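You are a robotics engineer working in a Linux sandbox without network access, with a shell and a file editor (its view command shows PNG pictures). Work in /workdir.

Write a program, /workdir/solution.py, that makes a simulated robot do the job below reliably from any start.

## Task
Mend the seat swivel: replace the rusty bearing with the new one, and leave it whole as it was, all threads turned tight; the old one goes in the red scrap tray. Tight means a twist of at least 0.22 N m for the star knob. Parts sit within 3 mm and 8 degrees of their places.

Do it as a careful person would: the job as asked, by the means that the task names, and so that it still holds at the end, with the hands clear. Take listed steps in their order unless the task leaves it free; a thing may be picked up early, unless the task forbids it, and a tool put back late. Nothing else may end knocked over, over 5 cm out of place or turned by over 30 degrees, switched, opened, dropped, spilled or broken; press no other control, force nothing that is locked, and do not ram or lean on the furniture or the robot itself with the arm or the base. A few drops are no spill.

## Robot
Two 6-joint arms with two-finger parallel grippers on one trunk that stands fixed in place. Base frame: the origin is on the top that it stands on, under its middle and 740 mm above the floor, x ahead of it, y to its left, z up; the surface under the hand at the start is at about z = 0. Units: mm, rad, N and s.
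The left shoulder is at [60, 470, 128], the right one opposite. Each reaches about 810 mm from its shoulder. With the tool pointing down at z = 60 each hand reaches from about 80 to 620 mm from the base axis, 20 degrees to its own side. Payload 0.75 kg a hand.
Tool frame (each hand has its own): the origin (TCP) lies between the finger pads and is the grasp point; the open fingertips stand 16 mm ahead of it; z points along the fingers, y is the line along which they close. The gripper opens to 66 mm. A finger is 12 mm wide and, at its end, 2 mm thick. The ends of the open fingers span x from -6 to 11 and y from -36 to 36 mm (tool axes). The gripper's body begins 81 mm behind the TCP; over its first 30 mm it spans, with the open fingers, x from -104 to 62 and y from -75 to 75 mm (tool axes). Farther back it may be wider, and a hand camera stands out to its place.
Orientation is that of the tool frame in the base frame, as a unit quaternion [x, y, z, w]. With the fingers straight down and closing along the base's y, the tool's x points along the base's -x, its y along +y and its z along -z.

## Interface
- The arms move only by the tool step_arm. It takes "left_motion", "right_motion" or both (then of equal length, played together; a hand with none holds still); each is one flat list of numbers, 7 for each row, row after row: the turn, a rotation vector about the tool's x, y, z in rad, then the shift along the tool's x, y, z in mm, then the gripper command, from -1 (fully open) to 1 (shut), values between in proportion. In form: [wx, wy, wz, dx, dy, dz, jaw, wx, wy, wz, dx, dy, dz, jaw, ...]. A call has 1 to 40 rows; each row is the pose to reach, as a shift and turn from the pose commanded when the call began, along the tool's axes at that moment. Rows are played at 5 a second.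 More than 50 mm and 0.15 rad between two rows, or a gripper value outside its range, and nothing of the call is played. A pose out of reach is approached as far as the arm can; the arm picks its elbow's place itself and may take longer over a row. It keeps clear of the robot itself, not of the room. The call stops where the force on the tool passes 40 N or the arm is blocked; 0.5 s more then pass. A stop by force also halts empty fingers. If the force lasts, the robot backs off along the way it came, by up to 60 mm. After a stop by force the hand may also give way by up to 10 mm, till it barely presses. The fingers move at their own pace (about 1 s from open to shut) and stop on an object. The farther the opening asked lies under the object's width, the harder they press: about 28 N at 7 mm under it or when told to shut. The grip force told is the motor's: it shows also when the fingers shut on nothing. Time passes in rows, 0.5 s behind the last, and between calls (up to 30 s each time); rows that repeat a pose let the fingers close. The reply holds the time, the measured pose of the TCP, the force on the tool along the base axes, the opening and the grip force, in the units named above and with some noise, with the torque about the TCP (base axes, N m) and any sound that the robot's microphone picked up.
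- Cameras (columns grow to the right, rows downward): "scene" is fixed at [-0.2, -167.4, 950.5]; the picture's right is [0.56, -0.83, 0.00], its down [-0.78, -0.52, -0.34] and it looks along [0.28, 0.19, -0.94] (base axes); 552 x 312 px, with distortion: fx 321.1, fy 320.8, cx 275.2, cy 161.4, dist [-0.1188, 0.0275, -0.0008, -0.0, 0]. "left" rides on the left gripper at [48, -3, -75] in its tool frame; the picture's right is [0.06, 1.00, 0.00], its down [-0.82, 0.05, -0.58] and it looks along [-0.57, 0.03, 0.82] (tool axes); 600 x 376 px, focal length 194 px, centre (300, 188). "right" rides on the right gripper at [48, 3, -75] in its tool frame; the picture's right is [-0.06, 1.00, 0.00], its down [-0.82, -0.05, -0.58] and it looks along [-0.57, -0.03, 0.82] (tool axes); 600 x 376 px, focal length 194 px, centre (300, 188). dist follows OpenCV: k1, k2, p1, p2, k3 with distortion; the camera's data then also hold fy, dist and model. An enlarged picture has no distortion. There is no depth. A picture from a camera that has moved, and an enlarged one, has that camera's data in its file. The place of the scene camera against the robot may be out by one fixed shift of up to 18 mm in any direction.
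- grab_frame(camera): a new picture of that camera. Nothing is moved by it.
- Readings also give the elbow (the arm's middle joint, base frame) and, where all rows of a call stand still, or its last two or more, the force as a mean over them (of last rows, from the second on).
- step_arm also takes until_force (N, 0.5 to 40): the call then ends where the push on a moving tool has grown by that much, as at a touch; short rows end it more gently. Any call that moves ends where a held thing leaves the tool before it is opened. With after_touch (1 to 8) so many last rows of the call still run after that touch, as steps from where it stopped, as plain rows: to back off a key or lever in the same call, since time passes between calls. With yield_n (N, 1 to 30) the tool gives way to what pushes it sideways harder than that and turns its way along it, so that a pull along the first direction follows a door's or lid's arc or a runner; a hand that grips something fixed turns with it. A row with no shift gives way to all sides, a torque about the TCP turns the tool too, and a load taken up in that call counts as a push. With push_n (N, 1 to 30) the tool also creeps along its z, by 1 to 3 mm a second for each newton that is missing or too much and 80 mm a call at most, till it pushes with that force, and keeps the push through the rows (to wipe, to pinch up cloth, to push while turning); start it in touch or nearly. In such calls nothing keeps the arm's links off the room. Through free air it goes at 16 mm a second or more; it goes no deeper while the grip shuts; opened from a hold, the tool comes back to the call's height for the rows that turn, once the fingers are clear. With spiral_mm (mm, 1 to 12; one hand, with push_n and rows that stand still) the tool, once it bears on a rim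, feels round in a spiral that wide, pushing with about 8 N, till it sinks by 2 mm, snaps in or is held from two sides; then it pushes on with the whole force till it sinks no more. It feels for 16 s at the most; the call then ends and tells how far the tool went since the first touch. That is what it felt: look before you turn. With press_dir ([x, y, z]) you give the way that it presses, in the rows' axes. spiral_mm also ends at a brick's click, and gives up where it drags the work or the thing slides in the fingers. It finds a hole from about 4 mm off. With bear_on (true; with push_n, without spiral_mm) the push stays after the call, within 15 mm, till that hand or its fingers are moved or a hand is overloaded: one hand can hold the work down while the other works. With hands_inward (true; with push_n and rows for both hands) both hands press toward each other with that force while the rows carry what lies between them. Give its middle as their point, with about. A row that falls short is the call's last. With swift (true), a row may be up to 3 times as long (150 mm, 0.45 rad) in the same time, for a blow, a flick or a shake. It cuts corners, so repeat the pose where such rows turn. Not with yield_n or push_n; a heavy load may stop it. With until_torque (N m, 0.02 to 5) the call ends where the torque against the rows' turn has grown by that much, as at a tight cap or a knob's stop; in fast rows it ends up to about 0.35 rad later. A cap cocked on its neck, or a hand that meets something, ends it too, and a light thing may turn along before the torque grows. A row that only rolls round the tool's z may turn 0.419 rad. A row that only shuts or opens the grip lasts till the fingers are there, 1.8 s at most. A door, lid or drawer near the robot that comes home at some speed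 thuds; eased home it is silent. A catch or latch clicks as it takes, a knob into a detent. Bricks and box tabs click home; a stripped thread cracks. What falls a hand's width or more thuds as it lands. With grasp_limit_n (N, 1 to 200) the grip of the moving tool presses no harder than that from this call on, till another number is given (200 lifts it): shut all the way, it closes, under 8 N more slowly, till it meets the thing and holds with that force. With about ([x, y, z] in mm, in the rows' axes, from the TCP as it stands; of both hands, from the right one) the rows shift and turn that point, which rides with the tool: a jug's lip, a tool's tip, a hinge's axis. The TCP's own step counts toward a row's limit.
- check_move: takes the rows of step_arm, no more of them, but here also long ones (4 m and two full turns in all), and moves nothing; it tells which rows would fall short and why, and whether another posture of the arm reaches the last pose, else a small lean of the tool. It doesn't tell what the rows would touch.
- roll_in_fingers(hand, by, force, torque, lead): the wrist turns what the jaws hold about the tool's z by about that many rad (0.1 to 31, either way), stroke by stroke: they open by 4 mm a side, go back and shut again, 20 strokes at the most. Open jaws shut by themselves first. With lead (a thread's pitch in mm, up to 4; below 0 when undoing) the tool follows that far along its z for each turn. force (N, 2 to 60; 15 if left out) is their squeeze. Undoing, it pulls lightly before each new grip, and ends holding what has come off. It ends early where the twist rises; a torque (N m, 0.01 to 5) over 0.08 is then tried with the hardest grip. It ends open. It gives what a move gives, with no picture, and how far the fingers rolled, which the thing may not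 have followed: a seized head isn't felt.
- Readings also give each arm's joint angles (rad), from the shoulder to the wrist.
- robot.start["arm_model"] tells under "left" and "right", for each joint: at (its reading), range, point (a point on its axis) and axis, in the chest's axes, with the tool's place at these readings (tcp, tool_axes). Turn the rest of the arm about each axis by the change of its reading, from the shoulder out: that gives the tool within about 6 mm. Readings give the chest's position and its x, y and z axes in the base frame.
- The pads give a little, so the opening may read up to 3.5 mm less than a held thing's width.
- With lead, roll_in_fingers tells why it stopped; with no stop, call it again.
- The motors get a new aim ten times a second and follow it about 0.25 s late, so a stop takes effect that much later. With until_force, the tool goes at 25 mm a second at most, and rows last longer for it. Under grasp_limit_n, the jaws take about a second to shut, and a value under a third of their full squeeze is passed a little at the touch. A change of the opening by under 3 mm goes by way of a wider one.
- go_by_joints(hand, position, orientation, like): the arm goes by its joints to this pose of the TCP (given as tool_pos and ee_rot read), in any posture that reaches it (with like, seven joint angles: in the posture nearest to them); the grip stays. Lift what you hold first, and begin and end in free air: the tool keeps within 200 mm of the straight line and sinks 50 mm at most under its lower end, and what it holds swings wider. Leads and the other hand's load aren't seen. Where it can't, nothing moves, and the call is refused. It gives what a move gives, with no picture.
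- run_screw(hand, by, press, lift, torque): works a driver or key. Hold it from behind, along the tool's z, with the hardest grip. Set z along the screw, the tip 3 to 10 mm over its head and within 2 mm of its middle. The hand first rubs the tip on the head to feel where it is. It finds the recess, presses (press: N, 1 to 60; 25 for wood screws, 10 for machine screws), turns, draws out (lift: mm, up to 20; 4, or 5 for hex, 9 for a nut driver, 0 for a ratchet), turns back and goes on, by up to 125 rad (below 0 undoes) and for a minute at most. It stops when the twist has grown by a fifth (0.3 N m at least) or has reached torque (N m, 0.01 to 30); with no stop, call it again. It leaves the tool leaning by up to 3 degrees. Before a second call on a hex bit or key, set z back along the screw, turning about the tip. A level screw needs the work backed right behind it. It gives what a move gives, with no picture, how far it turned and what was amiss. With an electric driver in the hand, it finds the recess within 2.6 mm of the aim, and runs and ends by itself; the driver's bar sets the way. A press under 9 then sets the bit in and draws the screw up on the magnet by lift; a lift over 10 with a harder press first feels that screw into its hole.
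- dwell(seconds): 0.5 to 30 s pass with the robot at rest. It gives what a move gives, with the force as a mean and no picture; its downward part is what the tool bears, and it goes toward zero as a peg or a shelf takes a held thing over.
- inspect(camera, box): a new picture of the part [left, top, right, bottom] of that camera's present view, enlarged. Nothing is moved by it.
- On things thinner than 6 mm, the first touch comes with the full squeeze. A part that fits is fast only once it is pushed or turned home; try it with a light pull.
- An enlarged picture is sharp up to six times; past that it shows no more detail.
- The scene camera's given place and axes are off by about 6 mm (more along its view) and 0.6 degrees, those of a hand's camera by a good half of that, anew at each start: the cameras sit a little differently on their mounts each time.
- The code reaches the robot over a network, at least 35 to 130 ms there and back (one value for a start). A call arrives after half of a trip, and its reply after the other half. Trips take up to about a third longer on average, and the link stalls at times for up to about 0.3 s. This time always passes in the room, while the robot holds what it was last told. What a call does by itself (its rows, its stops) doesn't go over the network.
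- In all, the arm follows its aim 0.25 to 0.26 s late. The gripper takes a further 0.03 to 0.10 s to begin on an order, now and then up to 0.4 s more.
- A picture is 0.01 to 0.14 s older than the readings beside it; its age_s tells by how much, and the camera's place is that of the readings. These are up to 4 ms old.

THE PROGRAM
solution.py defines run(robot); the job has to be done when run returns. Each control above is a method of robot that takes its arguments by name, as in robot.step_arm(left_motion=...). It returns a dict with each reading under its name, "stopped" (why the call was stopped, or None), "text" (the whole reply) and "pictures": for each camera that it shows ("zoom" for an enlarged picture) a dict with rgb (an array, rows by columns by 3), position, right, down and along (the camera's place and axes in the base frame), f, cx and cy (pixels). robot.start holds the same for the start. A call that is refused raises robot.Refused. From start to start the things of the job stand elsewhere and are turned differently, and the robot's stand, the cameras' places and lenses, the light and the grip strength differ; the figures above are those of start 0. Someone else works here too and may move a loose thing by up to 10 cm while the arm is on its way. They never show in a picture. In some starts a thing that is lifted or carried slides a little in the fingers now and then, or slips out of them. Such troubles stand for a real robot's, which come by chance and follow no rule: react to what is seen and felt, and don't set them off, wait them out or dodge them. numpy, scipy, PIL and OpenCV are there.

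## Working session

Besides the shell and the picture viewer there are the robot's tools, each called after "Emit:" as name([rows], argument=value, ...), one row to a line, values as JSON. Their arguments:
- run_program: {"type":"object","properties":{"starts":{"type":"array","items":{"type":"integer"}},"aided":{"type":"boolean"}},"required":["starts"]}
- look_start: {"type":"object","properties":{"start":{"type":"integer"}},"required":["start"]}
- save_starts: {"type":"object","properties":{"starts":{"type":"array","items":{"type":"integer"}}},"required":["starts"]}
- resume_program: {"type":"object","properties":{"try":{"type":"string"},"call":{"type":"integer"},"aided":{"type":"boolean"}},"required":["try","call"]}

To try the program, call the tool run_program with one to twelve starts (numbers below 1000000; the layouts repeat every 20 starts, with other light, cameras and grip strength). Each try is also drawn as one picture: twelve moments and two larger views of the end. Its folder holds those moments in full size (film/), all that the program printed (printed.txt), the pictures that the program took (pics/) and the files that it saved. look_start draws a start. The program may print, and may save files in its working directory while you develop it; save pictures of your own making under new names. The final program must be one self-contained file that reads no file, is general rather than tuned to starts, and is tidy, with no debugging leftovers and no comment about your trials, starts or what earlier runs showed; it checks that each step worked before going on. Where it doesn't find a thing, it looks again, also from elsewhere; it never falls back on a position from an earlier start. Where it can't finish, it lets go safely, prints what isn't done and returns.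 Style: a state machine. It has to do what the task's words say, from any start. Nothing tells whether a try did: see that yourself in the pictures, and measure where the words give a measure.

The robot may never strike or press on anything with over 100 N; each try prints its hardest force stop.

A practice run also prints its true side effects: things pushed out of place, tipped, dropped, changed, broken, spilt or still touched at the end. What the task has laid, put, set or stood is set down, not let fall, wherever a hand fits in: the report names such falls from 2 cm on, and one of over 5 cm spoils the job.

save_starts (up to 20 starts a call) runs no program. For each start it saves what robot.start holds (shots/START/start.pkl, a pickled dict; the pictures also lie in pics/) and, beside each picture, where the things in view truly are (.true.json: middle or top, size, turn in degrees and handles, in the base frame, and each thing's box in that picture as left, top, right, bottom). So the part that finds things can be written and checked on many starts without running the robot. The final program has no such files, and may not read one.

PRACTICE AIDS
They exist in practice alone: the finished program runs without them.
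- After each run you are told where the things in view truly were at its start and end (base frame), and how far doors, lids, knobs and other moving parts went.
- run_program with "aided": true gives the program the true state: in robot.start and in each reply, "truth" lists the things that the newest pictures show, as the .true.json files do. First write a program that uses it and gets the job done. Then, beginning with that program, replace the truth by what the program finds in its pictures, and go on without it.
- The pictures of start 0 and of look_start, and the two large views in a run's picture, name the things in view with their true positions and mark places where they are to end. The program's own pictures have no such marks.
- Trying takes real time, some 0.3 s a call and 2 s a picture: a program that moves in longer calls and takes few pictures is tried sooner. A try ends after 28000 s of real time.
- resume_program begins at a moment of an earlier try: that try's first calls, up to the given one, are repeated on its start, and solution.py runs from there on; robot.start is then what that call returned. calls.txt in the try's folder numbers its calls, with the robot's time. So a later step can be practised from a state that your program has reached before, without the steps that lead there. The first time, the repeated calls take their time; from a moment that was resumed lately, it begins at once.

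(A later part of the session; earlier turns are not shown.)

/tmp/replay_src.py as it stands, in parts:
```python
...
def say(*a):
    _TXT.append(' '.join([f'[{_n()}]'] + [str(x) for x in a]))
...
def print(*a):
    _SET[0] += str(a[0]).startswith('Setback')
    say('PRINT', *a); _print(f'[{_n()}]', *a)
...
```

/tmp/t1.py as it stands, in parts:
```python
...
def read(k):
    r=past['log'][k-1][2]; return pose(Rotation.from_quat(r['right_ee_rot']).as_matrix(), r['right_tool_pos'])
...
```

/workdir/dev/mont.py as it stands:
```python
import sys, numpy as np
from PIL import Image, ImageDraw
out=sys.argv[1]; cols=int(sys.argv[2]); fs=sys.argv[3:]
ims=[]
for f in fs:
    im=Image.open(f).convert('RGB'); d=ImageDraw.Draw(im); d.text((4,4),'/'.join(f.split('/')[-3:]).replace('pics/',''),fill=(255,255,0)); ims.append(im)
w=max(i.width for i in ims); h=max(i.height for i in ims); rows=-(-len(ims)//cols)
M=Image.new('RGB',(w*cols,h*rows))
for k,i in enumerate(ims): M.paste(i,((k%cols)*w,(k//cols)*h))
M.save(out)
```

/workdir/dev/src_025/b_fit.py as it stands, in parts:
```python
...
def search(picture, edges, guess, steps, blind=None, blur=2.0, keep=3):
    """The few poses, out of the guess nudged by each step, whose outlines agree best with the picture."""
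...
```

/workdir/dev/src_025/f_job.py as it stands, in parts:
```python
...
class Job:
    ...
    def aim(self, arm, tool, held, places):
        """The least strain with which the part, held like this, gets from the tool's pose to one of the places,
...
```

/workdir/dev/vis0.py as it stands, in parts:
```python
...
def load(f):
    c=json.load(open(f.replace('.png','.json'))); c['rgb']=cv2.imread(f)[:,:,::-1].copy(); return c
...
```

View /workdir/v/m.png

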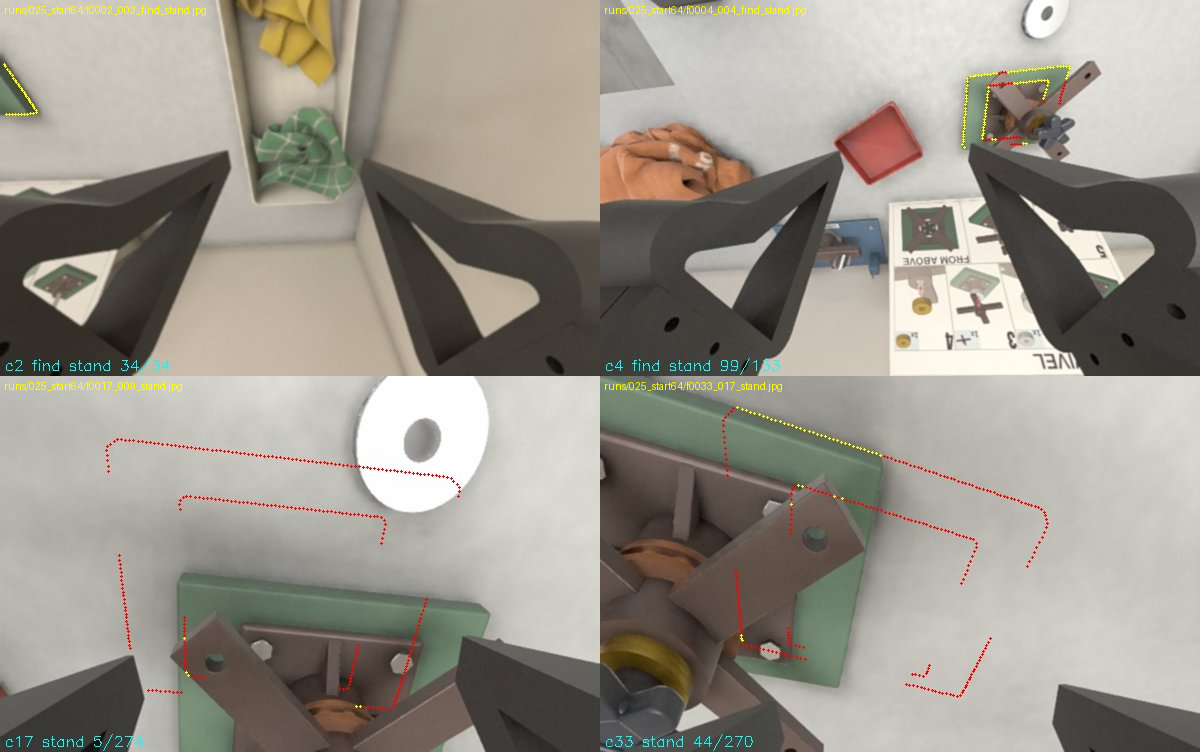

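```bash
cd /workdir && awk -F'[][]' '$2>=140 && $2<=190' runs/025_start51/say.txt | cut -c1-200; ls runs/025_start11 | awk -F_ '$1>="f0130" && $1<="f0220"'; ls runs/025_start51 | awk -F_ '$1>="f0145" && $1<="f0190"'
```

```text
[140]   see brass collar 280/286=0.98 z 100.6 tint [0.33 1.38] off [ 0.12 -0.02 -0.05] [-0.19  0.06 -0.  ]
[140] STATE grasp brass collar table right t 184.3
[142] settle 1 [-0.4  -0.01  0.34] [-0.31  0.21 -1.11] push 3.2
[143] shut brass collar 28.4 [-0.45 -0.97 -2.24]
[143] STATE lift brass collar table right t 188.9
[146]   see brass collar 201/201=1.00 z 142.0 tint [0.33 1.5 ] off [-0.29  1.12 -0.31] [-0.08 -0.17 -0.  ]
[147]   see stand 234/236=0.99
[147] sight right innov [ 0.31 -0.19 -0.06] [-0.85 -0.38 -0.27] left [-0.54 -0.61 -0.07] J6 0.09
[147] STATE carry brass collar table right t 191.6
[147] aim brass collar table 0.0 [ 285. -280.    0.]
[150]   see brass collar 202/203=1.00 z 94.4 tint [0.33 1.37] off [ 0.04  0.04 -0.04] [ 0.16 -0.05  0.  ]
[150] STATE lay brass collar table right t 197.0
[152]   lower 8.4 [0.94 0.08] push 5.2 0.0 [1.1 1.1 3.5]
[153]   lower 7.1 [ 0.87 -0.05] push 10.7 22.7 [-5.1 -5.1 26.2]
[154]   see brass collar 202/202=1.00 z 8.0 tint [0.33 1.37] off [-0.05 -0.03  0.  ] [-0.15  0.17  0.  ]
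[154] PRINT Setback: the brass collar does not get down
[154] STATE recover brass collar table right t 202.2
[156] STATE carry brass collar table right t 205.3
[156] aim brass collar table 10.0 [ 325. -340.    0.]
[160]   see brass collar 201/203=0.99 z 89.4 tint [0.34 1.49] off [ 0.04  0.05 -0.03] [ 0.15 -0.13  0.  ]
[160] STATE lay brass collar table right t 208.9
[162]   lower 16.5 [2.81 0.04] push 3.6 1.0 [0.1 0.1 4.5]
[163]   lower 8.6 [ 0.68 -0.22] push 4.1 -0.1 [1.3 0.3 3.1]
[164]   lower 8.0 [1.09 0.03] push 6.8 21.6 [-7.6 -5.1 24.8]
[165]   see brass collar 202/202=1.00 z 9.0 tint [0.33 1.44] off [-0.03 -0.05  0.03] [-0.18  0.1   0.  ]
[165] PRINT Setback: the brass collar does not get down
[165] STATE recover brass collar table right t 215.4
[167] STATE carry brass collar table right t 218.5
[167] aim brass collar table 12.0 [ 225. -300.    0.]
[171]   see brass collar 202/203=1.00 z 89.8 tint [0.34 1.58] off [ 0.03  0.04 -0.09] [0.1  0.01 0.  ]
[171] STATE lay brass collar table right t 223.7
[173]   lower 11.8 [0.02 1.39] push 5.6 0.3 [1.3 1.  3.8]
[174]   lower 7.6 [-0.32  0.98] push 16.2 28.5 [-3.7 -5.7 32. ]
[175]   see brass collar 202/202=1.00 z 8.6 tint [0.32 1.34] off [-0.07 -0.07  0.12] [-0.08  0.09 -0.  ]
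[175] PRINT Setback: the brass collar does not get down
[175] STATE recover brass collar table right t 228.3
[177] STATE carry brass collar table right t 231.2
[177] aim brass collar table 4.0 [ 285. -220.    0.]
[180] STATE lay brass collar table right t 235.8
[182]   lower 11.8 [1.   3.08] push 2.8 -0.1 [0.1 1.1 2.3]
[183]   lower 6.2 [0.24 2.23] push 11.1 12.1 [-1.5 -0.3 14.7]
[184]   eased 4.6 [0.3 0.3 2.8] 23.2
[188]   see brass collar 258/260=0.99 z 7.6 tint [0.29 1.19] off [-0.89 -1.68  0.46] [-0.6  -0.23  0.  ]
[188] STATE choose brass collar table right t 246.3
[188] plan spider table strain 11.1 right (np.float64(0.25), np.float64(0.63))
[188] STATE approach spider table right t 246.3
f0134_034_star_knob.jpg
f0138_035_star_knob.jpg
f0144_036_star_knob.jpg
f0155_037_star_knob.jpg
f0160_038_stand.jpg
f0162_039_stand.jpg
f0163_040_brass_collar.jpg
f0165_041_stand.jpg
f0166_042_brass_collar.jpg
f0175_043_brass_collar.jpg
f0176_044_stand.jpg
f0179_045_brass_collar.jpg
f0190_046_brass_collar.jpg
f0195_047_stand.jpg
f0196_048_spider.jpg
f0198_049_stand.jpg
f0199_050_spider.jpg
f0206_051_spider.jpg
f0207_052_stand.jpg
f0209_053_stand.jpg
f0213_054_spider.jpg
f0217_055_spider.jpg
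f0146_039_brass_collar.jpg
f0147_040_stand.jpg
f0150_041_brass_collar.jpg
f0154_042_brass_collar.jpg
f0160_043_brass_collar.jpg
f0165_044_brass_collar.jpg
f0171_045_brass_collar.jpg
f0175_046_brass_collar.jpg
f0188_047_brass_collar.jpg
```

```bash
cd /workdir && python dev/mont.py v/m.png 2 runs/025_start11/f0138_035_star_knob.jpg runs/025_start11/f0217_055_spider.jpg runs/025_start51/f0154_042_brass_collar.jpg runs/025_start51/f0188_047_brass_collar.jpg; grep -h "STATE lay" -A7 runs/02[45]_start*/say.txt | grep -c eased; for r in runs/02[45]_start*; do echo $r $(python - <<EOF
import re
L=open('$r/say.txt').read().split('\n')
out=[];aim=None;last=None
for l in L:
    m=re.search(r'aim (\w+ \w+|\w+) (table|tray) \S+ \[(.*)\]',l)
    if m: aim=(m.group(1).split()[-1][:4],[int(float(x)) for x in m.group(3).split()[:2]])
    m=re.search(r'lower (\S+) ',l)
    if m: last=m.group(1)
    if 'STATE lay' in l: inlay=True; last=None
    elif 'STATE' in l and aim and last and 'inlay' in dir() and inlay: out.append(f"{aim[0]}{aim[1]}:{last}".replace(' ','')); inlay=False
print(' '.join(out))
EOF
); done
```

```text
82
runs/024_start11 knob[190,0]:-0.3 coll[285,-280]:10.8 coll[205,80]:-2.3 spid[195,-160]:4.8 bear[441,-237]:6.1 bear[443,-237]:6.0 bear[438,-242]:6.4
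runs/024_start37 knob[170,0]:1.6 coll[265,-280]:1.9 spid[175,-160]:1.2 bear[376,-249]:0.2
runs/024_start41 knob[150,0]:0.9 coll[245,-300]:2.3 bear[362,-238]:1.7
runs/024_start42 knob[150,40]:1.5 coll[165,-260]:3.0 spid[155,-120]:2.3 bear[307,-230]:2.1
runs/024_start43 knob[170,60]:3.8 spid[275,260]:3.0 bear[309,-244]:4.0
runs/024_start45 knob[170,-260]:4.4 coll[165,60]:-1.5 spid[155,-100]:-0.9 bear[332,-253]:1.3
runs/024_start46 knob[210,-260]:3.3 coll[165,40]:-0.4 spid[155,-120]:0.4 bear[330,-273]:1.4 bear[316,200]:1.6
runs/024_start47 knob[170,20]:0.5 coll[265,-280]:2.7 spid[175,-140]:0.8 bear[386,-254]:1.1
runs/024_start48 knob[150,100]:3.2 coll[145,20]:1.8 spid[215,240]:2.5 bear[290,-243]:2.9
runs/024_start50 knob[170,0]:2.2 coll[305,220]:1.1 spid[155,160]:2.3 bear[307,-219]:1.6
runs/024_start53 knob[150,20]:0.3 coll[305,220]:2.5 spid[155,180]:2.3 bear[329,-188]:2.0
runs/024_start54 knob[150,0]:0.8 coll[185,80]:-1.0 spid[175,-160]:1.8 bear[343,-273]:1.2
runs/025_start11 knob[290,-280]:7.9 knob[190,0]:0.4 coll[205,80]:-2.8 spid[195,-160]:8.2
runs/025_start46 knob[210,-260]:2.9 coll[165,40]:-0.4 spid[155,-120]:0.9 bear[331,-273]:1.1
runs/025_start51 knob[170,0]:0.4 coll[285,-280]:7.1 coll[325,-340]:8.0 coll[225,-300]:7.6 coll[285,-220]:6.2 spid[155,-160]:5.6 bear[411,-248]:6.5
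runs/025_start55 knob[190,-260]:3.6 coll[185,60]:1.2 spid[155,-100]:6.5 bear[324,-275]:0.9
runs/025_start56 knob[190,260]:3.8 coll[265,300]:2.8 spid[155,100]:2.4 bear[367,-208]:-0.4
runs/025_start57 knob[170,0]:1.4 coll[265,-280]:0.5 spid[175,-160]:0.7 bear[376,-258]:-0.4
runs/025_start58 knob[170,-260]:3.8 coll[185,60]:-0.6 spid[155,-100]:1.4 bear[318,-253]:1.2
runs/025_start59 knob[310,280]:3.9 coll[145,40]:-0.3 spid[175,200]:2.1 bear[334,-177]:1.4
runs/025_start60 knob[150,20]:-0.0 coll[185,100]:3.7 spid[155,-140]:1.7 bear[307,-280]:2.5
runs/025_start62 knob[150,40]:1.6 coll[165,-260]:3.7 spid[155,-120]:2.4 bear[307,-232]:1.7
runs/025_start64
runs/025_start69 knob[170,40]:0.7 coll[185,-260]:3.6 spid[155,-120]:1.8 bear[306,-282]:1.6
```

View /workdir/v/m.png

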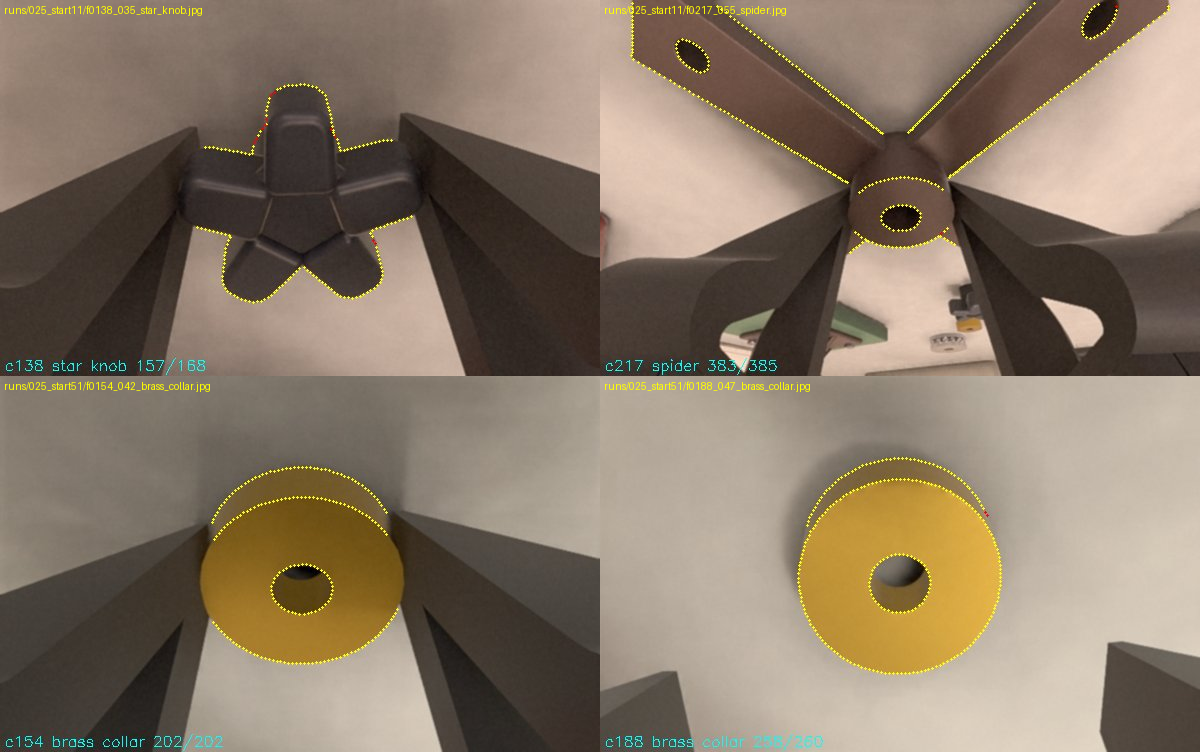

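```bash
cd /workdir && for r in runs/024_start11 runs/025_start*; do echo $r; awk -F'[][]' '$2<=22' $r/say.txt | grep -E "see (scrap|new|find)|^\[[0-9]+\] sight" | cut -c1-130 | head -9; done 2>/dev/null | head -130; cat dev/snap.py
```

```text
runs/024_start11
[4]   see find stand 82/96=0.85
[8]   see find stand 82/96=0.85
[8] sight left innov [-0.7   1.81 -0.36] [ 7.35 -3.46 14.26] left [ 7.06 -1.53  5.58] J6 -0.0
[8] sight right innov [4.66 5.59 0.58] [-4.99  3.4  32.25] left [14.44 -3.15  7.32] J6 0.0
[10]   see scrap tray 159/184=0.86 z 13.9 tint [1.11 0.13] off [22.91 -0.12 13.9 ] [-0.54  0.4  -0.96]
[12]   see new bearing 185/204=0.91 z 10.0 tint [-0.06 -0.06] off [-1.36  2.34 10.04] [-0.63 -0.61  0.  ]
[19] sight right innov [3.62 3.27 1.44] [ 28.19 -17.66 -20.83] left [ 0.22 -0.04 -0.03] J6 -0.02
runs/025_start11
[4]   see find stand 82/96=0.85
[8]   see find stand 81/96=0.84
[8] sight left innov [-0.69  1.82 -0.5 ] [ 8.26 -3.49 14.46] left [ 7.33 -1.53  5.74] J6 -0.01
[8] sight right innov [4.49 5.75 0.72] [-4.93  3.4  34.28] left [15.   -2.56  7.95] J6 0.0
[10]   see scrap tray 159/184=0.86 z 13.3 tint [1.12 0.13] off [22.84  0.95 13.26] [-0.53  0.36 -1.11]
[12]   see new bearing 184/205=0.90 z 9.8 tint [-0.06 -0.06] off [-1.2   2.43  9.79] [-0.59 -0.6   0.  ]
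[17] sight right innov [-0.33  2.56  0.94] [ 26.14  -9.09 -15.82] left [0.35 0.01 0.  ] J6 -0.02
[19] sight right innov [0.54 1.39 0.24] [5.11 0.04 0.44] left [2.28 0.18 0.11] J6 -0.02
runs/025_start46
[4]   see find stand 82/96=0.85
[6]   see find stand 104/133=0.78
[6] sight left innov [-0.71  2.14 -0.09] [-4.24  2.35  3.88] left [3.14 0.94 0.87] J6 -0.0
[6] sight right innov [-0.85  0.19  0.07] [ 4.61 -2.31  9.95] left [2.12 2.34 1.45] J6 1.05
[8]   see scrap tray 135/153=0.88 z 12.7 tint [1.09 0.12] off [22.03  9.07 12.69] [-0.42  0.86 -2.77]
[10]   see new bearing 221/228=0.97 z 2.6 tint [0.04 0.04] off [-1.38 -1.23  2.59] [-0.75 -0.17  0.  ]
[15] sight right innov [ 0.07 -0.66  0.56] [-3.24 -1.93 -6.39] left [ 0.    0.02 -0.03] J6 0.01
[17] sight right innov [-0.01 -0.02  0.  ] [-0.18 -0.32 -0.42] left [-0.1  -0.16 -0.21] J6 0.01
[20] sight right innov [ 1.08 -1.16 -0.13] [-3.76 -2.24 -1.65] left [-1.78 -1.13 -0.16] J6 -0.26
runs/025_start51
[4]   see find stand 82/97=0.85
[8]   see find stand 83/98=0.85
[8] sight left innov [-0.91  2.52 -0.61] [ 8.75 -2.04 10.99] left [ 8.53 -0.51  4.91] J6 -0.0
[8] sight right innov [5.43 6.09 0.88] [-4.67  1.91 26.1 ] left [14.51 -5.32  4.8 ] J6 0.01
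[10]   see scrap tray 160/184=0.87 z 12.3 tint [1.09 0.13] off [21.2   0.51 12.29] [-0.18  0.47 -1.07]
[12]   see new bearing 189/205=0.92 z 7.8 tint [-0.06 -0.07] off [-0.26  1.94  7.84] [-0.69 -0.58  0.  ]
[17] sight right innov [1.58 1.37 1.06] [ 18.12 -14.36 -12.  ] left [ 0.32 -0.04 -0.06] J6 -0.01
[21] sight right innov [-0.43  1.92  0.42] [ 8.15  1.78 -1.8 ] left [ 1.62  0.21 -0.6 ] J6 -0.01
runs/025_start55
[4]   see find stand 83/94=0.88
[6]   see find stand 118/156=0.76
[6] sight left innov [ 0.7   2.11 -1.51] [-5.52  5.95  8.81] left [ 2.75 -0.45  3.  ] J6 0.0
[6] sight right innov [-2.68 -0.49  1.53] [15.66 -3.9   9.05] left [3.13 3.76 2.95] J6 0.87
[8]   see scrap tray 54/157=0.34 z -4.6 tint [0.94 0.12] off [ 3.48 -6.01 -4.61] [-0.18  0.09 -1.23]
[10]   see scrap tray 270/286=0.94 z 8.3 tint [0.84 0.08] off [2.08 2.15 8.32] [ 0.75 -0.14 -1.79]
[12]   see new bearing 152/172=0.88 z 8.4 tint [0.04 0.01] off [-2.88  3.02  8.44] [-0.64 -0.03 -0.  ]
[17] sight right innov [ 0.39 -0.26 -0.14] [-5.68  1.81 -6.58] left [-0.05  0.02 -0.04] J6 0.04
[19] sight right innov [0.12 0.01 0.05] [-0.   -0.06 -0.41] left [ 0.   -0.03 -0.21] J6 0.04
runs/025_start56
[2]   see find stand 117/158=0.74
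[6]   see find stand 83/95=0.87
[6] sight left innov [ 2.93 -2.35 -1.94] [17.25 -1.92  8.12] left [ 0.93 -5.2   2.75] J6 -0.87
[6] sight right innov [-2.72 -0.02  1.88] [-5.2  -0.79 11.45] left [-1.67  3.91  5.66] J6 0.0
[8]   see scrap tray 147/255=0.58 z -0.9 tint [1.03 0.1 ] off [-19.63  -0.22  -0.94] [ 0.15  0.29 -3.49]
[10]   see scrap tray 191/216=0.88 z 5.7 tint [0.92 0.09] off [-0.66  2.94  5.71] [ 1.5  -0.43  2.78]
[12]   see new bearing 237/244=0.97 z 8.7 tint [-0.01 -0.03] off [-0.23  0.06  8.66] [ 1.35  0.45 -0.  ]
[17] sight left innov [-0.37 -0.27  0.03] [-11.14  -0.56  -4.6 ] left [-0.04 -0.   -0.03] J6 -0.05
[19] sight left innov [0.03 0.02 0.01] [-0.23  0.26 -0.65] left [-0.12  0.11 -0.33] J6 -0.05
runs/025_start57
[4]   see find stand 82/91=0.90
[6]   see find stand 120/161=0.75
[6] sight left innov [-0.79  3.35 -1.12] [-5.77  8.44 11.34] left [5.89 1.64 2.38] J6 -0.0
[6] sight right innov [-3.01  0.16  1.1 ] [12.68 -6.69  4.74] left [2.62 3.22 2.05] J6 0.88
[8]   see scrap tray 159/182=0.87 z 13.9 tint [1.07 0.13] off [24.07  2.28 13.92] [-1.19  0.36  1.65]
[10]   see new bearing 150/161=0.93 z 13.5 tint [0.04 0.04] off [-6.29  5.13 13.5 ] [-0.21 -0.77 -0.  ]
[15] sight right innov [-0.15  0.24 -0.12] [-0.05  3.28 -3.06] left [-0.    0.04 -0.02] J6 0.04
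[17] sight right innov [ 0.07  0.02 -0.01] [-0.23 -0.43 -0.73] left [-0.13 -0.21 -0.37] J6 0.04
[20] sight right innov [ 0.56 -0.85 -0.08] [-1.91 -0.79 -0.02] left [-1.24 -0.61 -0.09] J6 -0.23
runs/025_start58
[4]   see find stand 73/96=0.76
[6]   see find stand 115/154=0.75
[6] sight left innov [-0.24  1.79 -3.14] [ 7.05 -3.05 14.89] left [ 6.75 -2.13  5.63] J6 -0.0
[6] sight right innov [-2.2  -0.69  3.15] [11.46  7.16  5.6 ] left [1.85 4.88 2.95] J6 0.88
[8]   see scrap tray 155/175=0.89 z 3.1 tint [1.01 0.1 ] off [7.18 3.5  3.13] [ 0.3  -0.75  0.65]
[10]   see new bearing 206/213=0.97 z 9.8 tint [-0.04 -0.05] off [0.04 2.93 9.77] [ 0.1  -0.29  0.  ]
[15] sight right innov [-0.56 -0.69  0.2 ] [ 0.29  4.16 -2.77] left [-0.1   0.05 -0.05] J6 0.05
[17] sight right innov [ 0.03 -0.08 -0.  ] [-0.02  0.36 -0.08] left [-0.01  0.18 -0.04] J6 0.05
[20] sight right innov [ 0.52 -0.93 -0.15] [-1.67 -0.77 -0.6 ] left [-1.37 -0.54 -0.12] J6 -0.18
runs/025_start59
[2]   see find stand 106/142=0.75
[6]   see find stand 64/83=0.77
[6] sight left innov [ 0.65  0.47 -1.94] [-3.03  0.49  9.29] left [ 0.47 -1.73  1.01] J6 -0.88
[6] sight right innov [-2.58 -1.    1.96] [15.19 -2.14 13.05] left [4.28 3.5  7.62] J6 0.0
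[8]   see scrap tray 206/232=0.89 z -0.2 tint [1.07 0.14] off [-0.14  1.66 -0.17] [ 0.64 -2.03  0.  ]
[10]   see new bearing 201/203=0.99 z 6.6 tint [ 0.03 -0.  ] off [ 0.22 -0.38  6.63] [ 1.01 -0.4  -0.  ]
[15] sight left innov [ 0.35 -0.24 -0.12] [-3.22 -0.82 -6.15] left [-0.06 -0.16 -0.07] J6 -0.03
[17] sight left innov [ 0.41  0.14 -0.  ] [ 0.22 -0.86 -0.75] left [ 0.12 -0.51 -0.39] J6 -0.03
[20] sight left innov [-1.77 -1.21 -0.03] [-2.91  4.33 -0.78] left [-1.91  1.57 -0.21] J6 0.25
runs/025_start60
[4]   see find stand 72/101=0.71
[6]   see find stand 118/161=0.73
[6] sight left innov [ 2.55 -2.15  1.51] [-6.98  7.    3.28] left [-6.09 -2.06  0.71] J6 -0.01
[6] sight right innov [-2.86  0.94 -1.58] [-3.34 -8.79  8.3 ] left [1.12 2.63 2.09] J6 0.87
[8]   see scrap tray 88/110=0.80 z 11.7 tint [1.12 0.11] off [-10.98  12.53  11.73] [-0.4   0.51  2.26]
[10]   see new bearing 193/203=0.95 z 4.4 tint [-0.02 -0.04] off [ 0.04 -0.15  4.39] [-1.6   0.85 -0.  ]
[15] sight right innov [0.11 0.38 0.18] [-10.     5.18  -4.05] left [ 0.05  0.04 -0.01] J6 -0.02
[17] sight right innov [ 0.07 -0.08  0.02] [-0.19  0.18 -0.12] left [-0.09  0.09 -0.06] J6 -0.02
[20] sight right innov [ 0.3  -0.79  0.03] [-1.96 -0.9  -0.82] left [-1.13 -0.38 -0.1 ] J6 -0.31
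runs/025_start62
[4]   see find stand 84/99=0.85
[6]   see find stand 93/121=0.77
[6] sight left innov [ 0.53 -0.43  1.32] [ 5.91 -2.5  18.02] left [ 2.68 -3.85  5.66] J6 -0.0
[6] sight right innov [-1.63  2.04 -1.35] [-14.93   2.    14.69] left [0.81 5.04 4.85] J6 0.86
[8]   see scrap tray 97/123=0.79 z 9.2 tint [1.05 0.1 ] off [10.49  7.39  9.21] [ 1.14  0.6  -0.57]
[10]   see new bearing 203/216=0.94 z 15.4 tint [-0.05 -0.07] off [ 0.42  4.63 15.35] [-0.41  1.03  0.  ]
[15] sight right innov [-0.86  0.5   0.46] [ 2.43  2.69 -8.81] left [ 0.06  0.11 -0.02] J6 -0.04
[17] sight right innov [-0.12  0.11  0.07] [ 0.56  0.92 -0.01] left [ 0.3   0.49 -0.01] J6 -0.04
[20] sight right innov [ 1.59 -1.72 -0.26] [-3.47 -3.73 -1.04] left [-2.27 -1.54 -0.18] J6 -0.22
runs/025_start64
[2]   see find stand 34/34=1.00
[4]   see find stand 99/133=0.74
[4] sight left innov [  0.15   0.55 -44.83] [ 325.87 -145.29   -7.76] left [ 184.46 -111.02  -19.85] J6 -0.0
[4] sight right innov [-2.5   1.3  44.79] [154.57  14.44  15.93] left [28.56 21.06 -4.94] J6 0.87
[7]   see scrap tray 186/233=0.80 z 26.3 tint [0.92 0.09] off [ 0.55  1.03 26.29] [-1.72  2.67 -2.77]
[9]   see new bearing 86/261=0.33 z -19.2 tint [0.19 0.73] off [ -3.23   1.03 -19.18] [-0.05 -0.2   0.  ]
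[10]   see new bearing 64/222=0.29 z 10.2 tint [0.02 0.03] off [ 4.45  8.53 10.16] [0.05 0.31 0.  ]
[12]   see new bearing 224/232=0.97 z 10.2 tint [ 0.01 -0.02] off [ 4.93 -2.84 10.24] [ 2.46 -3.48 -0.  ]
runs/025_start69
[2]   see find stand 103/130=0.79
[4]   see find stand 109/147=0.74
[4] sight left innov [ 0.23  3.07 -0.81] [ 2.99 -6.09  8.97] left [ 6.36 -3.43  3.  ] J6 -1.06
[4] sight right innov [-0.96  0.42  0.81] [-0.05  6.57  7.09] left [1.41 3.41 2.16] J6 0.88
[6]   see scrap tray 219/260=0.84 z -1.3 tint [0.99 0.11] off [-0.3  -0.05 -1.33] [ 0.08 -1.12 -1.09]
[8]   see new bearing 230/243=0.95 z 6.2 tint [ 0.02 -0.01] off [ 0.25 -1.05  6.2 ] [ 0.96 -0.24 -0.  ]
[13] sight right innov [-1.48  0.46  0.53] [ 3.41  4.13 -2.73] left [ 0.1   0.14 -0.  ] J6 0.01
[15] sight right innov [-0.13  0.18  0.02] [ 0.26  0.17 -0.52] left [ 0.15  0.08 -0.25] J6 0.01
[18] sight right innov [ 1.5  -1.68 -0.16] [-3.93 -2.93 -0.65] left [-2.24 -1.39 -0.21] J6 -0.2
import sys, glob, pickle, os
src = ''.join(open(f).read() for f in sorted(glob.glob('/workdir/src/*.py'))) + open('/workdir/dev/dbg.py').read()
open('/tmp/replay_src.py', 'w').write(src)
exec(compile(src, '/tmp/replay_src.py', 'exec'))
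_OUT[0] = '/workdir/v/replay'; os.makedirs(_OUT[0], exist_ok=True)
def snap(run, call):
    past = pickle.load(open(glob.glob(f'/workdir/runs/{run}/log.pkl')[0], 'rb'))
    return _load(past['snap'][call], None)[0], past
```

```bash
cd /workdir && python - <<'EOF'
import pickle,glob,numpy as np
seen={}
for f in sorted(glob.glob('runs/0[12]*_start*/log.pkl')):
    s=int(f.split('start')[1].split('/')[0])
    if s in seen: continue
    try: L=pickle.load(open(f,'rb'))
    except Exception as e: continue
    if L['base']: continue
    st=L['start']; seen[s]=(np.round(st['left_tool_pos']),np.round(st['right_tool_pos']),np.round(st['arm_model']['left']['point'][1]),np.round(st['arm_model']['right']['point'][1]),np.round(st['chest position']))
for s in sorted(seen,key=lambda s:(s%20,s)): print(s%20,s,*seen[s])
EOF
ls shots | wc -l
```

```text
0 0 [270. 102. 304.] [ 300. -186.  284.] [ 60. 470.   0.] [  60. -470.    0.] [ -0.  -0. 128.]
0 20 [280.  70. 283.] [ 303. -181.  284.] [ 60. 470.   0.] [  60. -470.    0.] [ -0.   0. 128.]
0 60 [277.  80. 283.] [ 312. -164.  284.] [ 60. 470.   0.] [  60. -470.    0.] [  0.   0. 128.]
1 1 [274.  89. 283.] [ 325. -137.  284.] [ 60. 470.   0.] [  60. -470.    0.] [ -0.  -0. 128.]
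1 21 [280.  68. 283.] [ 323. -142.  284.] [ 60. 470.   0.] [  60. -470.    0.] [  0.  -0. 128.]
1 41 [281.  67. 283.] [ 267. -110.  284.] [ 60. 470.   0.] [  60. -470.    0.] [ -0.   0. 128.]
2 2 [282.  60. 283.] [ 310. -168.  284.] [ 60. 470.   0.] [  60. -470.    0.] [  0.  -0. 128.]
2 42 [269. 104. 283.] [ 302. -183.  322.] [ 60. 470.   0.] [  60. -470.    0.] [  0.  -0. 128.]
2 62 [270. 103. 311.] [ 293. -197.  320.] [ 60. 470.   0.] [  60. -470.    0.] [  0.  -0. 128.]
3 3 [326. 138. 283.] [ 315. -159.  283.] [ 60. 470.   0.] [  60. -470.    0.] [ -0.   0. 128.]
3 23 [266. 114. 308.] [ 324. -138.  283.] [ 60. 470.   0.] [  60. -470.    0.] [  0.  -0. 128.]
3 43 [277.  80. 283.] [ 270. -101.  283.] [ 60. 470.   0.] [  60. -470.    0.] [ -0.  -0. 128.]
4 4 [276.  85. 283.] [ 309. -171.  284.] [ 60. 470.   0.] [  60. -470.    0.] [ -0.  -0. 128.]
4 64 [397. 470. 281.] [ 303. -181.  284.] [ 60. 470.   0.] [  60. -470.    0.] [ -0.   0. 128.]
5 5 [266. 110. 283.] [ 294. -195.  284.] [ 60. 470.   0.] [  60. -470.    0.] [  0.  -0. 128.]
5 25 [273.  91. 283.] [ 317. -157.  284.] [ 60. 470.   0.] [  60. -470.    0.] [ -0.   0. 128.]
5 45 [282.  61. 283.] [ 324. -141.  283.] [ 60. 470.   0.] [  60. -470.    0.] [ -0.   0. 128.]
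6 6 [274.  89. 283.] [274. -92. 283.] [ 60. 470.   0.] [  60. -470.    0.] [ -0.  -0. 128.]
6 26 [310. 169. 284.] [ 258. -130.  312.] [ 60. 470.   0.] [  60. -470.    0.] [  0.   0. 128.]
6 46 [255. 135. 310.] [276. -85. 283.] [ 60. 470.   0.] [  60. -470.    0.] [ -0.  -0. 128.]
7 7 [324. 141. 283.] [ 317. -156.  284.] [ 60. 470.   0.] [  60. -470.    0.] [ -0.   0. 128.]
7 47 [278.  77. 283.] [ 300. -186.  284.] [ 60. 470.   0.] [  60. -470.    0.] [  0.   0. 128.]
8 8 [317. 156. 284.] [277. -82. 283.] [ 60. 470.   0.] [  60. -470.    0.] [ -0.   0. 128.]
8 28 [318. 154. 284.] [272. -96. 284.] [ 60. 470.   0.] [  60. -470.    0.] [  0.   0. 128.]
8 48 [310. 170. 284.] [ 322. -144.  284.] [ 60. 470.   0.] [  60. -470.    0.] [  0.  -0. 128.]
9 9 [272.  98. 306.] [ 307. -174.  284.] [ 60. 470.   0.] [  60. -470.    0.] [  0.  -0. 128.]
9 69 [281.  66. 283.] [ 318. -154.  284.] [ 60. 470.   0.] [  60. -470.    0.] [  0.  -0. 128.]
10 10 [315. 161. 284.] [277. -79. 283.] [ 60. 470.   0.] [  60. -470.    0.] [ -0.   0. 128.]
10 30 [312. 167. 284.] [275. -87. 283.] [ 60. 470.   0.] [  60. -470.    0.] [ -0.   0. 128.]
10 50 [314. 162. 284.] [ 270. -100.  283.] [ 60. 470.   0.] [  60. -470.    0.] [  0.   0. 128.]
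11 11 [269. 104. 283.] [ 324. -142.  284.] [ 60. 470.   0.] [  60. -470.    0.] [ -0.   0. 128.]
11 51 [267. 109. 284.] [ 321. -147.  284.] [ 60. 470.   0.] [  60. -470.    0.] [ -0.  -0. 128.]
12 12 [272.  96. 283.] [ 308. -173.  284.] [ 60. 470.   0.] [  60. -470.    0.] [ -0.  -0. 128.]
13 13 [287. 207. 284.] [283. -58. 283.] [ 60. 470.   0.] [  60. -470.    0.] [ -0.  -0. 128.]
13 33 [314. 163. 284.] [275. -89. 283.] [ 60. 470.   0.] [  60. -470.    0.] [ -0.  -0. 128.]
13 53 [296. 194. 315.] [ 270. -102.  284.] [ 60. 470.   0.] [  60. -470.    0.] [  0.   0. 128.]
14 14 [270. 101. 284.] [ 302. -183.  308.] [ 60. 470.   0.] [  60. -470.    0.] [  0.   0. 128.]
14 54 [280.  70. 283.] [ 300. -185.  284.] [ 60. 470.   0.] [  60. -470.    0.] [ -0.   0. 128.]
15 15 [277.  78. 284.] [ 321. -146.  284.] [ 60. 470.   0.] [  60. -470.    0.] [ -0.   0. 128.]
15 55 [276.  83. 283.] [ 307. -174.  284.] [ 60. 470.   0.] [  60. -470.    0.] [ -0.   0. 128.]
16 16 [306. 177. 284.] [ 324. -140.  283.] [ 60. 470.   0.] [  60. -470.    0.] [ -0.  -0. 128.]
16 56 [308. 172. 283.] [278. -80. 282.] [ 60. 470.   0.] [  60. -470.    0.] [  0.   0. 128.]
17 17 [277.  80. 283.] [ 315. -160.  284.] [ 60. 470.   0.] [  60. -470.    0.] [  0.   0. 128.]
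17 37 [270. 101. 283.] [ 320. -149.  284.] [ 60. 470.   0.] [  60. -470.    0.] [ -0.   0. 128.]
17 57 [281.  64. 283.] [ 322. -146.  283.] [ 60. 470.   0.] [  60. -470.    0.] [  0.  -0. 128.]
18 18 [275.  88. 283.] [ 322. -144.  284.] [ 60. 470.   0.] [  60. -470.    0.] [ -0.   0. 128.]
18 58 [278.  78. 283.] [ 318. -153.  284.] [ 60. 470.   0.] [  60. -470.    0.] [  0.   0. 128.]
19 19 [257. 132. 309.] [ 318. -152.  283.] [ 60. 470.   0.] [  60. -470.    0.] [  0.  -0. 128.]
19 59 [315. 159. 284.] [278. -77. 283.] [ 60. 470.   0.] [  60. -470.    0.] [ -0.   0. 128.]
20
```

```bash
cd /workdir && for p in 56:205:228 60:140:160 69:533:550; do IFS=: read s a b <<<$p; echo == $s; awk -F'[][]' -v a=$a -v b=$b '$2>=a && $2<=b' runs/025_start$s/say.txt | cut -c1-170; done; grep -h SURPRISE runs/025_start*/say.txt
```

```text
== 56
[207]   see spider 488/540=0.90 z 2.4 tint [0.18 0.04] off [0.19 0.96 0.07] [ 0.53  0.09 -0.03]
[207] STATE choose spider table left t 288.7
[207] plan rusty bearing tray strain 42.2 right (np.float64(0.36), np.float64(0.0))
[207] STATE approach rusty bearing tray right t 288.7
[212]   see stand 234/461=0.51
[212]   see stand 228/436=0.52
[214]   see stand 271/440=0.62
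[214]   see stand 239/428=0.56
[214] PRINT Setback: the rusty bearing is not to be seen on the post
[214] STATE recover rusty bearing tray right t 303.5
[214] STATE take_stock rusty bearing tray right t 303.5
[217]   see stand 400/425=0.94
[217] sight right innov [-1.23 -2.31 -0.57] [  5.66  11.97 -11.04] left [ 0.    0.02 -0.01] J6 0.03
[218]   see rusty bearing 308/326=0.94 z 56.8 tint [0.58 0.52] off [-0.25 -0.34 -2.25] [-0.13  0.01  0.  ]
[218] STATE choose rusty bearing tray right t 306.4
[218] plan rusty bearing tray strain 40.0 right (np.float64(0.36), np.float64(0.0))
[218] STATE approach rusty bearing tray right t 306.4
[221]   see stand 450/457=0.98
[221] sight right innov [-0.07  0.11 -0.13] [ 0.55 -0.37  0.49] left [0.03 0.   0.02] J6 -0.01
[222]   see rusty bearing 295/326=0.90 z 56.5 tint [0.59 0.54] off [ 0.17  0.33 -0.3 ] [-0.27  0.09 -0.  ]
[224]   see stand 361/376=0.96
[224] sight right innov [-0.05  0.   -0.11] [ 0.73 -0.27  0.11] left [ 0.07 -0.01  0.01] J6 -0.02
[225]   see rusty bearing 310/342=0.91 z 56.2 tint [0.58 0.53] off [-0.04  0.03 -0.21] [-0.29  0.23 -0.  ]
[225] STATE grasp rusty bearing tray right t 311.6
== 60
[145]   see stand 137/267=0.51
[145]   see stand 209/259=0.81
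[145] sight left innov [-1.48 -1.87  0.46] [ -9.61 -11.2   -9.55] left [-0.01 -0.   -0.01] J6 0.02
[146]   see brass collar 168/309=0.54 z 100.7 tint [0.33 1.33] off [ 1.53  5.65 -0.31] [-1.61 -0.16 -0.  ]
[146] PRINT Setback: the brass collar is not to be seen on the post
[146] STATE recover brass collar table left t 220.8
[148] STATE take_stock brass collar table left t 223.7
[151]   see stand 231/236=0.98
[151] SURPRISE 10.906325745424807 1.3219804104667339
[153]   see stand 218/235=0.93
[153] SURPRISE 10.068985329383388 1.3423279489009798
[153] sight left innov [ 2.96 -0.73  0.12] [-1.87 -8.62  4.86] left [-0.16 -2.07  0.49] J6 0.06
[154]   see brass collar 179/184=0.97 z 100.8 tint [0.33 1.29] off [ 1.08  0.98 -3.15] [-0.45  0.8  -0.  ]
[154] STATE choose brass collar table left t 230.3
[154] plan brass collar table strain 8.6 left (np.float64(0.25), np.float64(0.0))
[154] STATE approach brass collar table left t 230.3
[157]   see stand 273/288=0.95
[157] sight left innov [ 2.75 -1.33 -0.01] [-2.2   0.83  1.35] left [ 0.09 -1.07  0.01] J6 0.08
[158]   see brass collar 262/269=0.97 z 100.4 tint [0.33 1.35] off [-1.14 -1.3  -0.45] [-0.73  0.43 -0.  ]
[160]   see stand 260/276=0.94
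[160] sight left innov [ 1.11 -0.26 -0.07] [-0.02 -1.25  0.18] left [ 0.06 -0.72 -0.05] J6 0.08
== 69
[533]   tighten 0.398 0.322 0.052
[534]   tighten 0.429 0.361 0.049
[535] STATE choose star knob post left t 773.8
[535] STATE review star knob post left t 773.8
[540]   see stand 198/210=0.94
[540] sight left innov [ 0.68  0.6  -0.  ] [ 1.24 -2.16  0.49] left [ 1.3  -1.31  0.4 ] J6 -0.03
[541]   see star knob 87/233=0.37 z 111.6 tint [ 0.01 -0.05] off [ 5.82 -1.16  1.24] [0.55 0.41 2.8 ]
[541] PRINT Setback: the star knob does not sit in its place
[541] STATE recover star knob post left t 779.0
[541] STATE take_stock star knob post left t 779.0
[543]   see stand 206/236=0.87
[543] sight left innov [ 0.42  0.79 -0.12] [ 2.51 -1.12  0.45] left [ 1.56 -1.04  0.32] J6 -0.02
[544]   see star knob 200/215=0.93 z 110.9 tint [ 0.   -0.09] off [ 0.38 -0.37 -1.55] [ 0.1  -1.14 24.75]
[544] STATE choose star knob post left t 780.4
[544] STATE review star knob post left t 780.4
[546]   see stand 200/210=0.95
[546] sight left innov [0.55 0.41 0.05] [ 1.23 -1.29  0.27] left [ 1.07 -1.08  0.25] J6 -0.01
[547]   see star knob 204/220=0.93 z 111.2 tint [-0.   -0.09] off [0.32 0.11 0.25] [-0.04 -0.92  0.2 ]
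[547] final star knob [ -0.32   0.55 111.2 ] 157.76830876537804
[548]   see spider 323/337=0.96 z 72.3 tint [0.19 0.09] off [ 0.29 -0.47  0.62] [ 0.57  0.65 -0.03]
[548] final spider [ 0.19 -0.67 72.32] 0.08839902358257368
[548] STATE finish star knob post left t 782.3
[550] PRINT The swivel is mended.
[550] PRINT real 716 cpu 49 sim 787.2 pics 122
[22] SURPRISE 8.681373402042652 1.8479653726924996
[24] SURPRISE 8.80342556234624 1.8380518187930128
[160] SURPRISE 9.13773723402066 1.8124768973369896
[162] SURPRISE 9.055385268477586 1.8237936040199458
[207] SURPRISE 6.87427054906974 1.1917038011485384
[209] SURPRISE 7.2770673065317375 1.1937900052212793
[19] SURPRISE 8.461251088317752 1.2490133885605836
[21] SURPRISE 8.531275893683295 1.2468926640148097
[151] SURPRISE 10.906325745424807 1.3219804104667339
[153] SURPRISE 10.068985329383388 1.3423279489009798
```

Emit:
save_starts(starts=[1000,1001,1002,1003,1004,1005,1006,1007,1008,1009,1010,1011,1012,1013,1014,1015,1016,1017,1018,1019])

```text
shots/1000: start.pkl, pics/000_scene.true.json, pics/000_right.true.json, pics/000_left.true.json
shots/1001: start.pkl, pics/000_scene.true.json, pics/000_right.true.json, pics/000_left.true.json
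shots/1002: start.pkl, pics/000_scene.true.json, pics/000_right.true.json, pics/000_left.true.json
shots/1003: start.pkl, pics/000_scene.true.json, pics/000_right.true.json, pics/000_left.true.json
shots/1004: start.pkl, pics/000_scene.true.json, pics/000_right.true.json, pics/000_left.true.json
shots/1005: start.pkl, pics/000_scene.true.json, pics/000_right.true.json, pics/000_left.true.json
shots/1006: start.pkl, pics/000_scene.true.json, pics/000_right.true.json, pics/000_left.true.json
shots/1007: start.pkl, pics/000_scene.true.json, pics/000_right.true.json, pics/000_left.true.json
shots/1008: start.pkl, pics/000_scene.true.json, pics/000_right.true.json, pics/000_left.true.json
shots/1009: start.pkl, pics/000_scene.true.json, pics/000_right.true.json, pics/000_left.true.json
shots/1010: start.pkl, pics/000_scene.true.json, pics/000_right.true.json, pics/000_left.true.json
shots/1011: start.pkl, pics/000_scene.true.json, pics/000_right.true.json, pics/000_left.true.json
shots/1012: start.pkl, pics/000_scene.true.json, pics/000_right.true.json, pics/000_left.true.json
shots/1013: start.pkl, pics/000_scene.true.json, pics/000_right.true.json, pics/000_left.true.json
shots/1014: start.pkl, pics/000_scene.true.json, pics/000_right.true.json, pics/000_left.true.json
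shots/1015: start.pkl, pics/000_scene.true.json, pics/000_right.true.json, pics/000_left.true.json
shots/1016: start.pkl, pics/000_scene.true.json, pics/000_right.true.json, pics/000_left.true.json
shots/1017: start.pkl, pics/000_scene.true.json, pics/000_right.true.json, pics/000_left.true.json
shots/1018: start.pkl, pics/000_scene.true.json, pics/000_right.true.json, pics/000_left.true.json
shots/1019: start.pkl, pics/000_scene.true.json, pics/000_right.true.json, pics/000_left.true.json
```

```bash
cd /workdir && R=runs/025_start; python dev/mont.py v/m.png 2 $(ls ${R}56/f0212*|tail -1) $(ls ${R}56/f0214*|head -1) $(ls ${R}60/f0145*|tail -1) $(ls ${R}60/f0146*) $(ls ${R}69/f0541*) $(ls ${R}69/f0544*); awk -F'[][]' '$2>=120 && $2<=146' runs/025_start60/say.txt | cut -c1-170;  awk -F'[][]' '$2>=505 && $2<=535' runs/025_start69/say.txt | cut -c1-170
```

```text
[120]   see stand 225/229=0.98
[120] sight right innov [-0.1   0.18  0.03] [ 0.34  0.5  -0.03] left [ 0.17  0.13 -0.01] J6 -2.8
[120] STATE carry star knob table right t 181.3
[120] aim star knob table 0.0 [150.  20.   0.]
[125]   see star knob 170/173=0.98 z 91.4 tint [ 0.02 -0.1 ] off [-0.11 -0.    0.04] [0.05 0.25 0.18]
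[125] STATE lay star knob table right t 189.5
[127]   lower 20.8 [ 1.24 -1.21] push -4.3 -0.4 [-2.1 -5.5  1.2]
[128]   lower 13.0 [ 1.02 -1.87] push -6.4 0.3 [-1.  -7.3  2. ]
[129]   lower 4.1 [0.79 0.39] push -5.0 0.0 [-0.9 -6.3  1.6]
[130]   lower 2.9 [0.65 0.6 ] push -1.1 0.2 [ 0.5 -2.2  1.8]
[131]   lower 1.1 [0.97 1.52] push 3.2 1.3 [0.7 0.9 3. ]
[132]   lower 0.1 [0.79 1.03] push 1.2 4.4 [-1.1 -4.6  6.2]
[133]   lower -0.0 [0.79 1.23] push 13.5 9.5 [ 0.5  3.2 11.3]
[134]   eased 4.7 [-0.4 -0.7  5. ] 22.7
[138]   see star knob 195/203=0.96 z 0.7 tint [-0.   -0.07] off [-0.46 -0.06  0.72] [-0.53 -0.02 -0.  ]
[138] STATE choose star knob table right t 207.6
[138] plan brass collar table strain 10.7 left (np.float64(0.25), np.float64(0.0))
[138] STATE approach brass collar table left t 207.6
[145]   see stand 137/267=0.51
[145]   see stand 209/259=0.81
[145] sight left innov [-1.48 -1.87  0.46] [ -9.61 -11.2   -9.55] left [-0.01 -0.   -0.01] J6 0.02
[146]   see brass collar 168/309=0.54 z 100.7 tint [0.33 1.33] off [ 1.53  5.65 -0.31] [-1.61 -0.16 -0.  ]
[146] PRINT Setback: the brass collar is not to be seen on the post
[146] STATE recover brass collar table left t 220.8
[505]   see star knob 267/287=0.93 z 112.0 tint [ 0.03 -0.06] off [ 1.37 -0.16 -0.2 ] [0.04 0.15 0.09]
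[505] knob [ -0.78  -0.82 111.98] -147.32158672774128
[505] STATE grasp star knob post left t 716.2
[506] settle 1 [-0.77 -0.42  0.26] [-0.52 -0.42 -1.1 ] push 11.9
[507] shut star knob 39.6 [-0.54  0.07 -1.  ]
[507] STATE screw star knob post left t 720.7
[509] stroke 133.8 -2.3 0.08
[510] STATE wind star knob post left t 738.6
[513]   see stand 204/206=0.99
[513] sight left innov [ 0.07  0.06 -0.07] [-0.06  0.1  -0.1 ] left [ 0.11 -0.1  -0.08] J6 -2.23
[514]   see star knob 269/286=0.94 z 110.8 tint [ 0.03 -0.05] off [ 0.09 -1.36 -1.06] [ 0.18 -0.16  0.15]
[514] knob [ -0.96  -0.78 110.77] -75.70041426008876
[514] STATE grasp star knob post left t 742.3
[516] settle 2 [-0.71 -0.51  0.15] [ 0.09 -0.55 -0.03] push -0.5
[517] shut star knob 39.6 [-1.12 -0.   -0.53]
[517] STATE screw star knob post left t 748.8
[518]   >> step_arm {'until_torque': 0.15} stopped in row 34 (left hand): the torque grew by the amount asked; the commanded pose is now the measured one | stopped in row
[518] STATE tighten star knob post left t 759.6
[518]   tighten 0.003 -0.244 0.0
[519]   tighten 0.002 0.105 0.032
[520]   tighten 0.023 0.211 0.039
[521]   tighten 0.049 0.201 0.043
[522]   tighten 0.075 0.256 0.046
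[523]   tighten 0.106 0.221 0.047
[524]   tighten 0.133 0.237 0.051
[525]   tighten 0.176 0.175 0.035
[526]   tighten 0.218 0.052 0.023
[527]   tighten 0.244 0.137 0.026
[528]   tighten 0.272 0.056 0.028
[529]   tighten 0.309 0.043 0.023
[530]   tighten 0.326 0.062 0.034
[531]   tighten 0.354 0.215 0.036
[532]   tighten 0.374 0.264 0.048
[533]   tighten 0.398 0.322 0.052
[534]   tighten 0.429 0.361 0.049
[535] STATE choose star knob post left t 773.8
[535] STATE review star knob post left t 773.8
```

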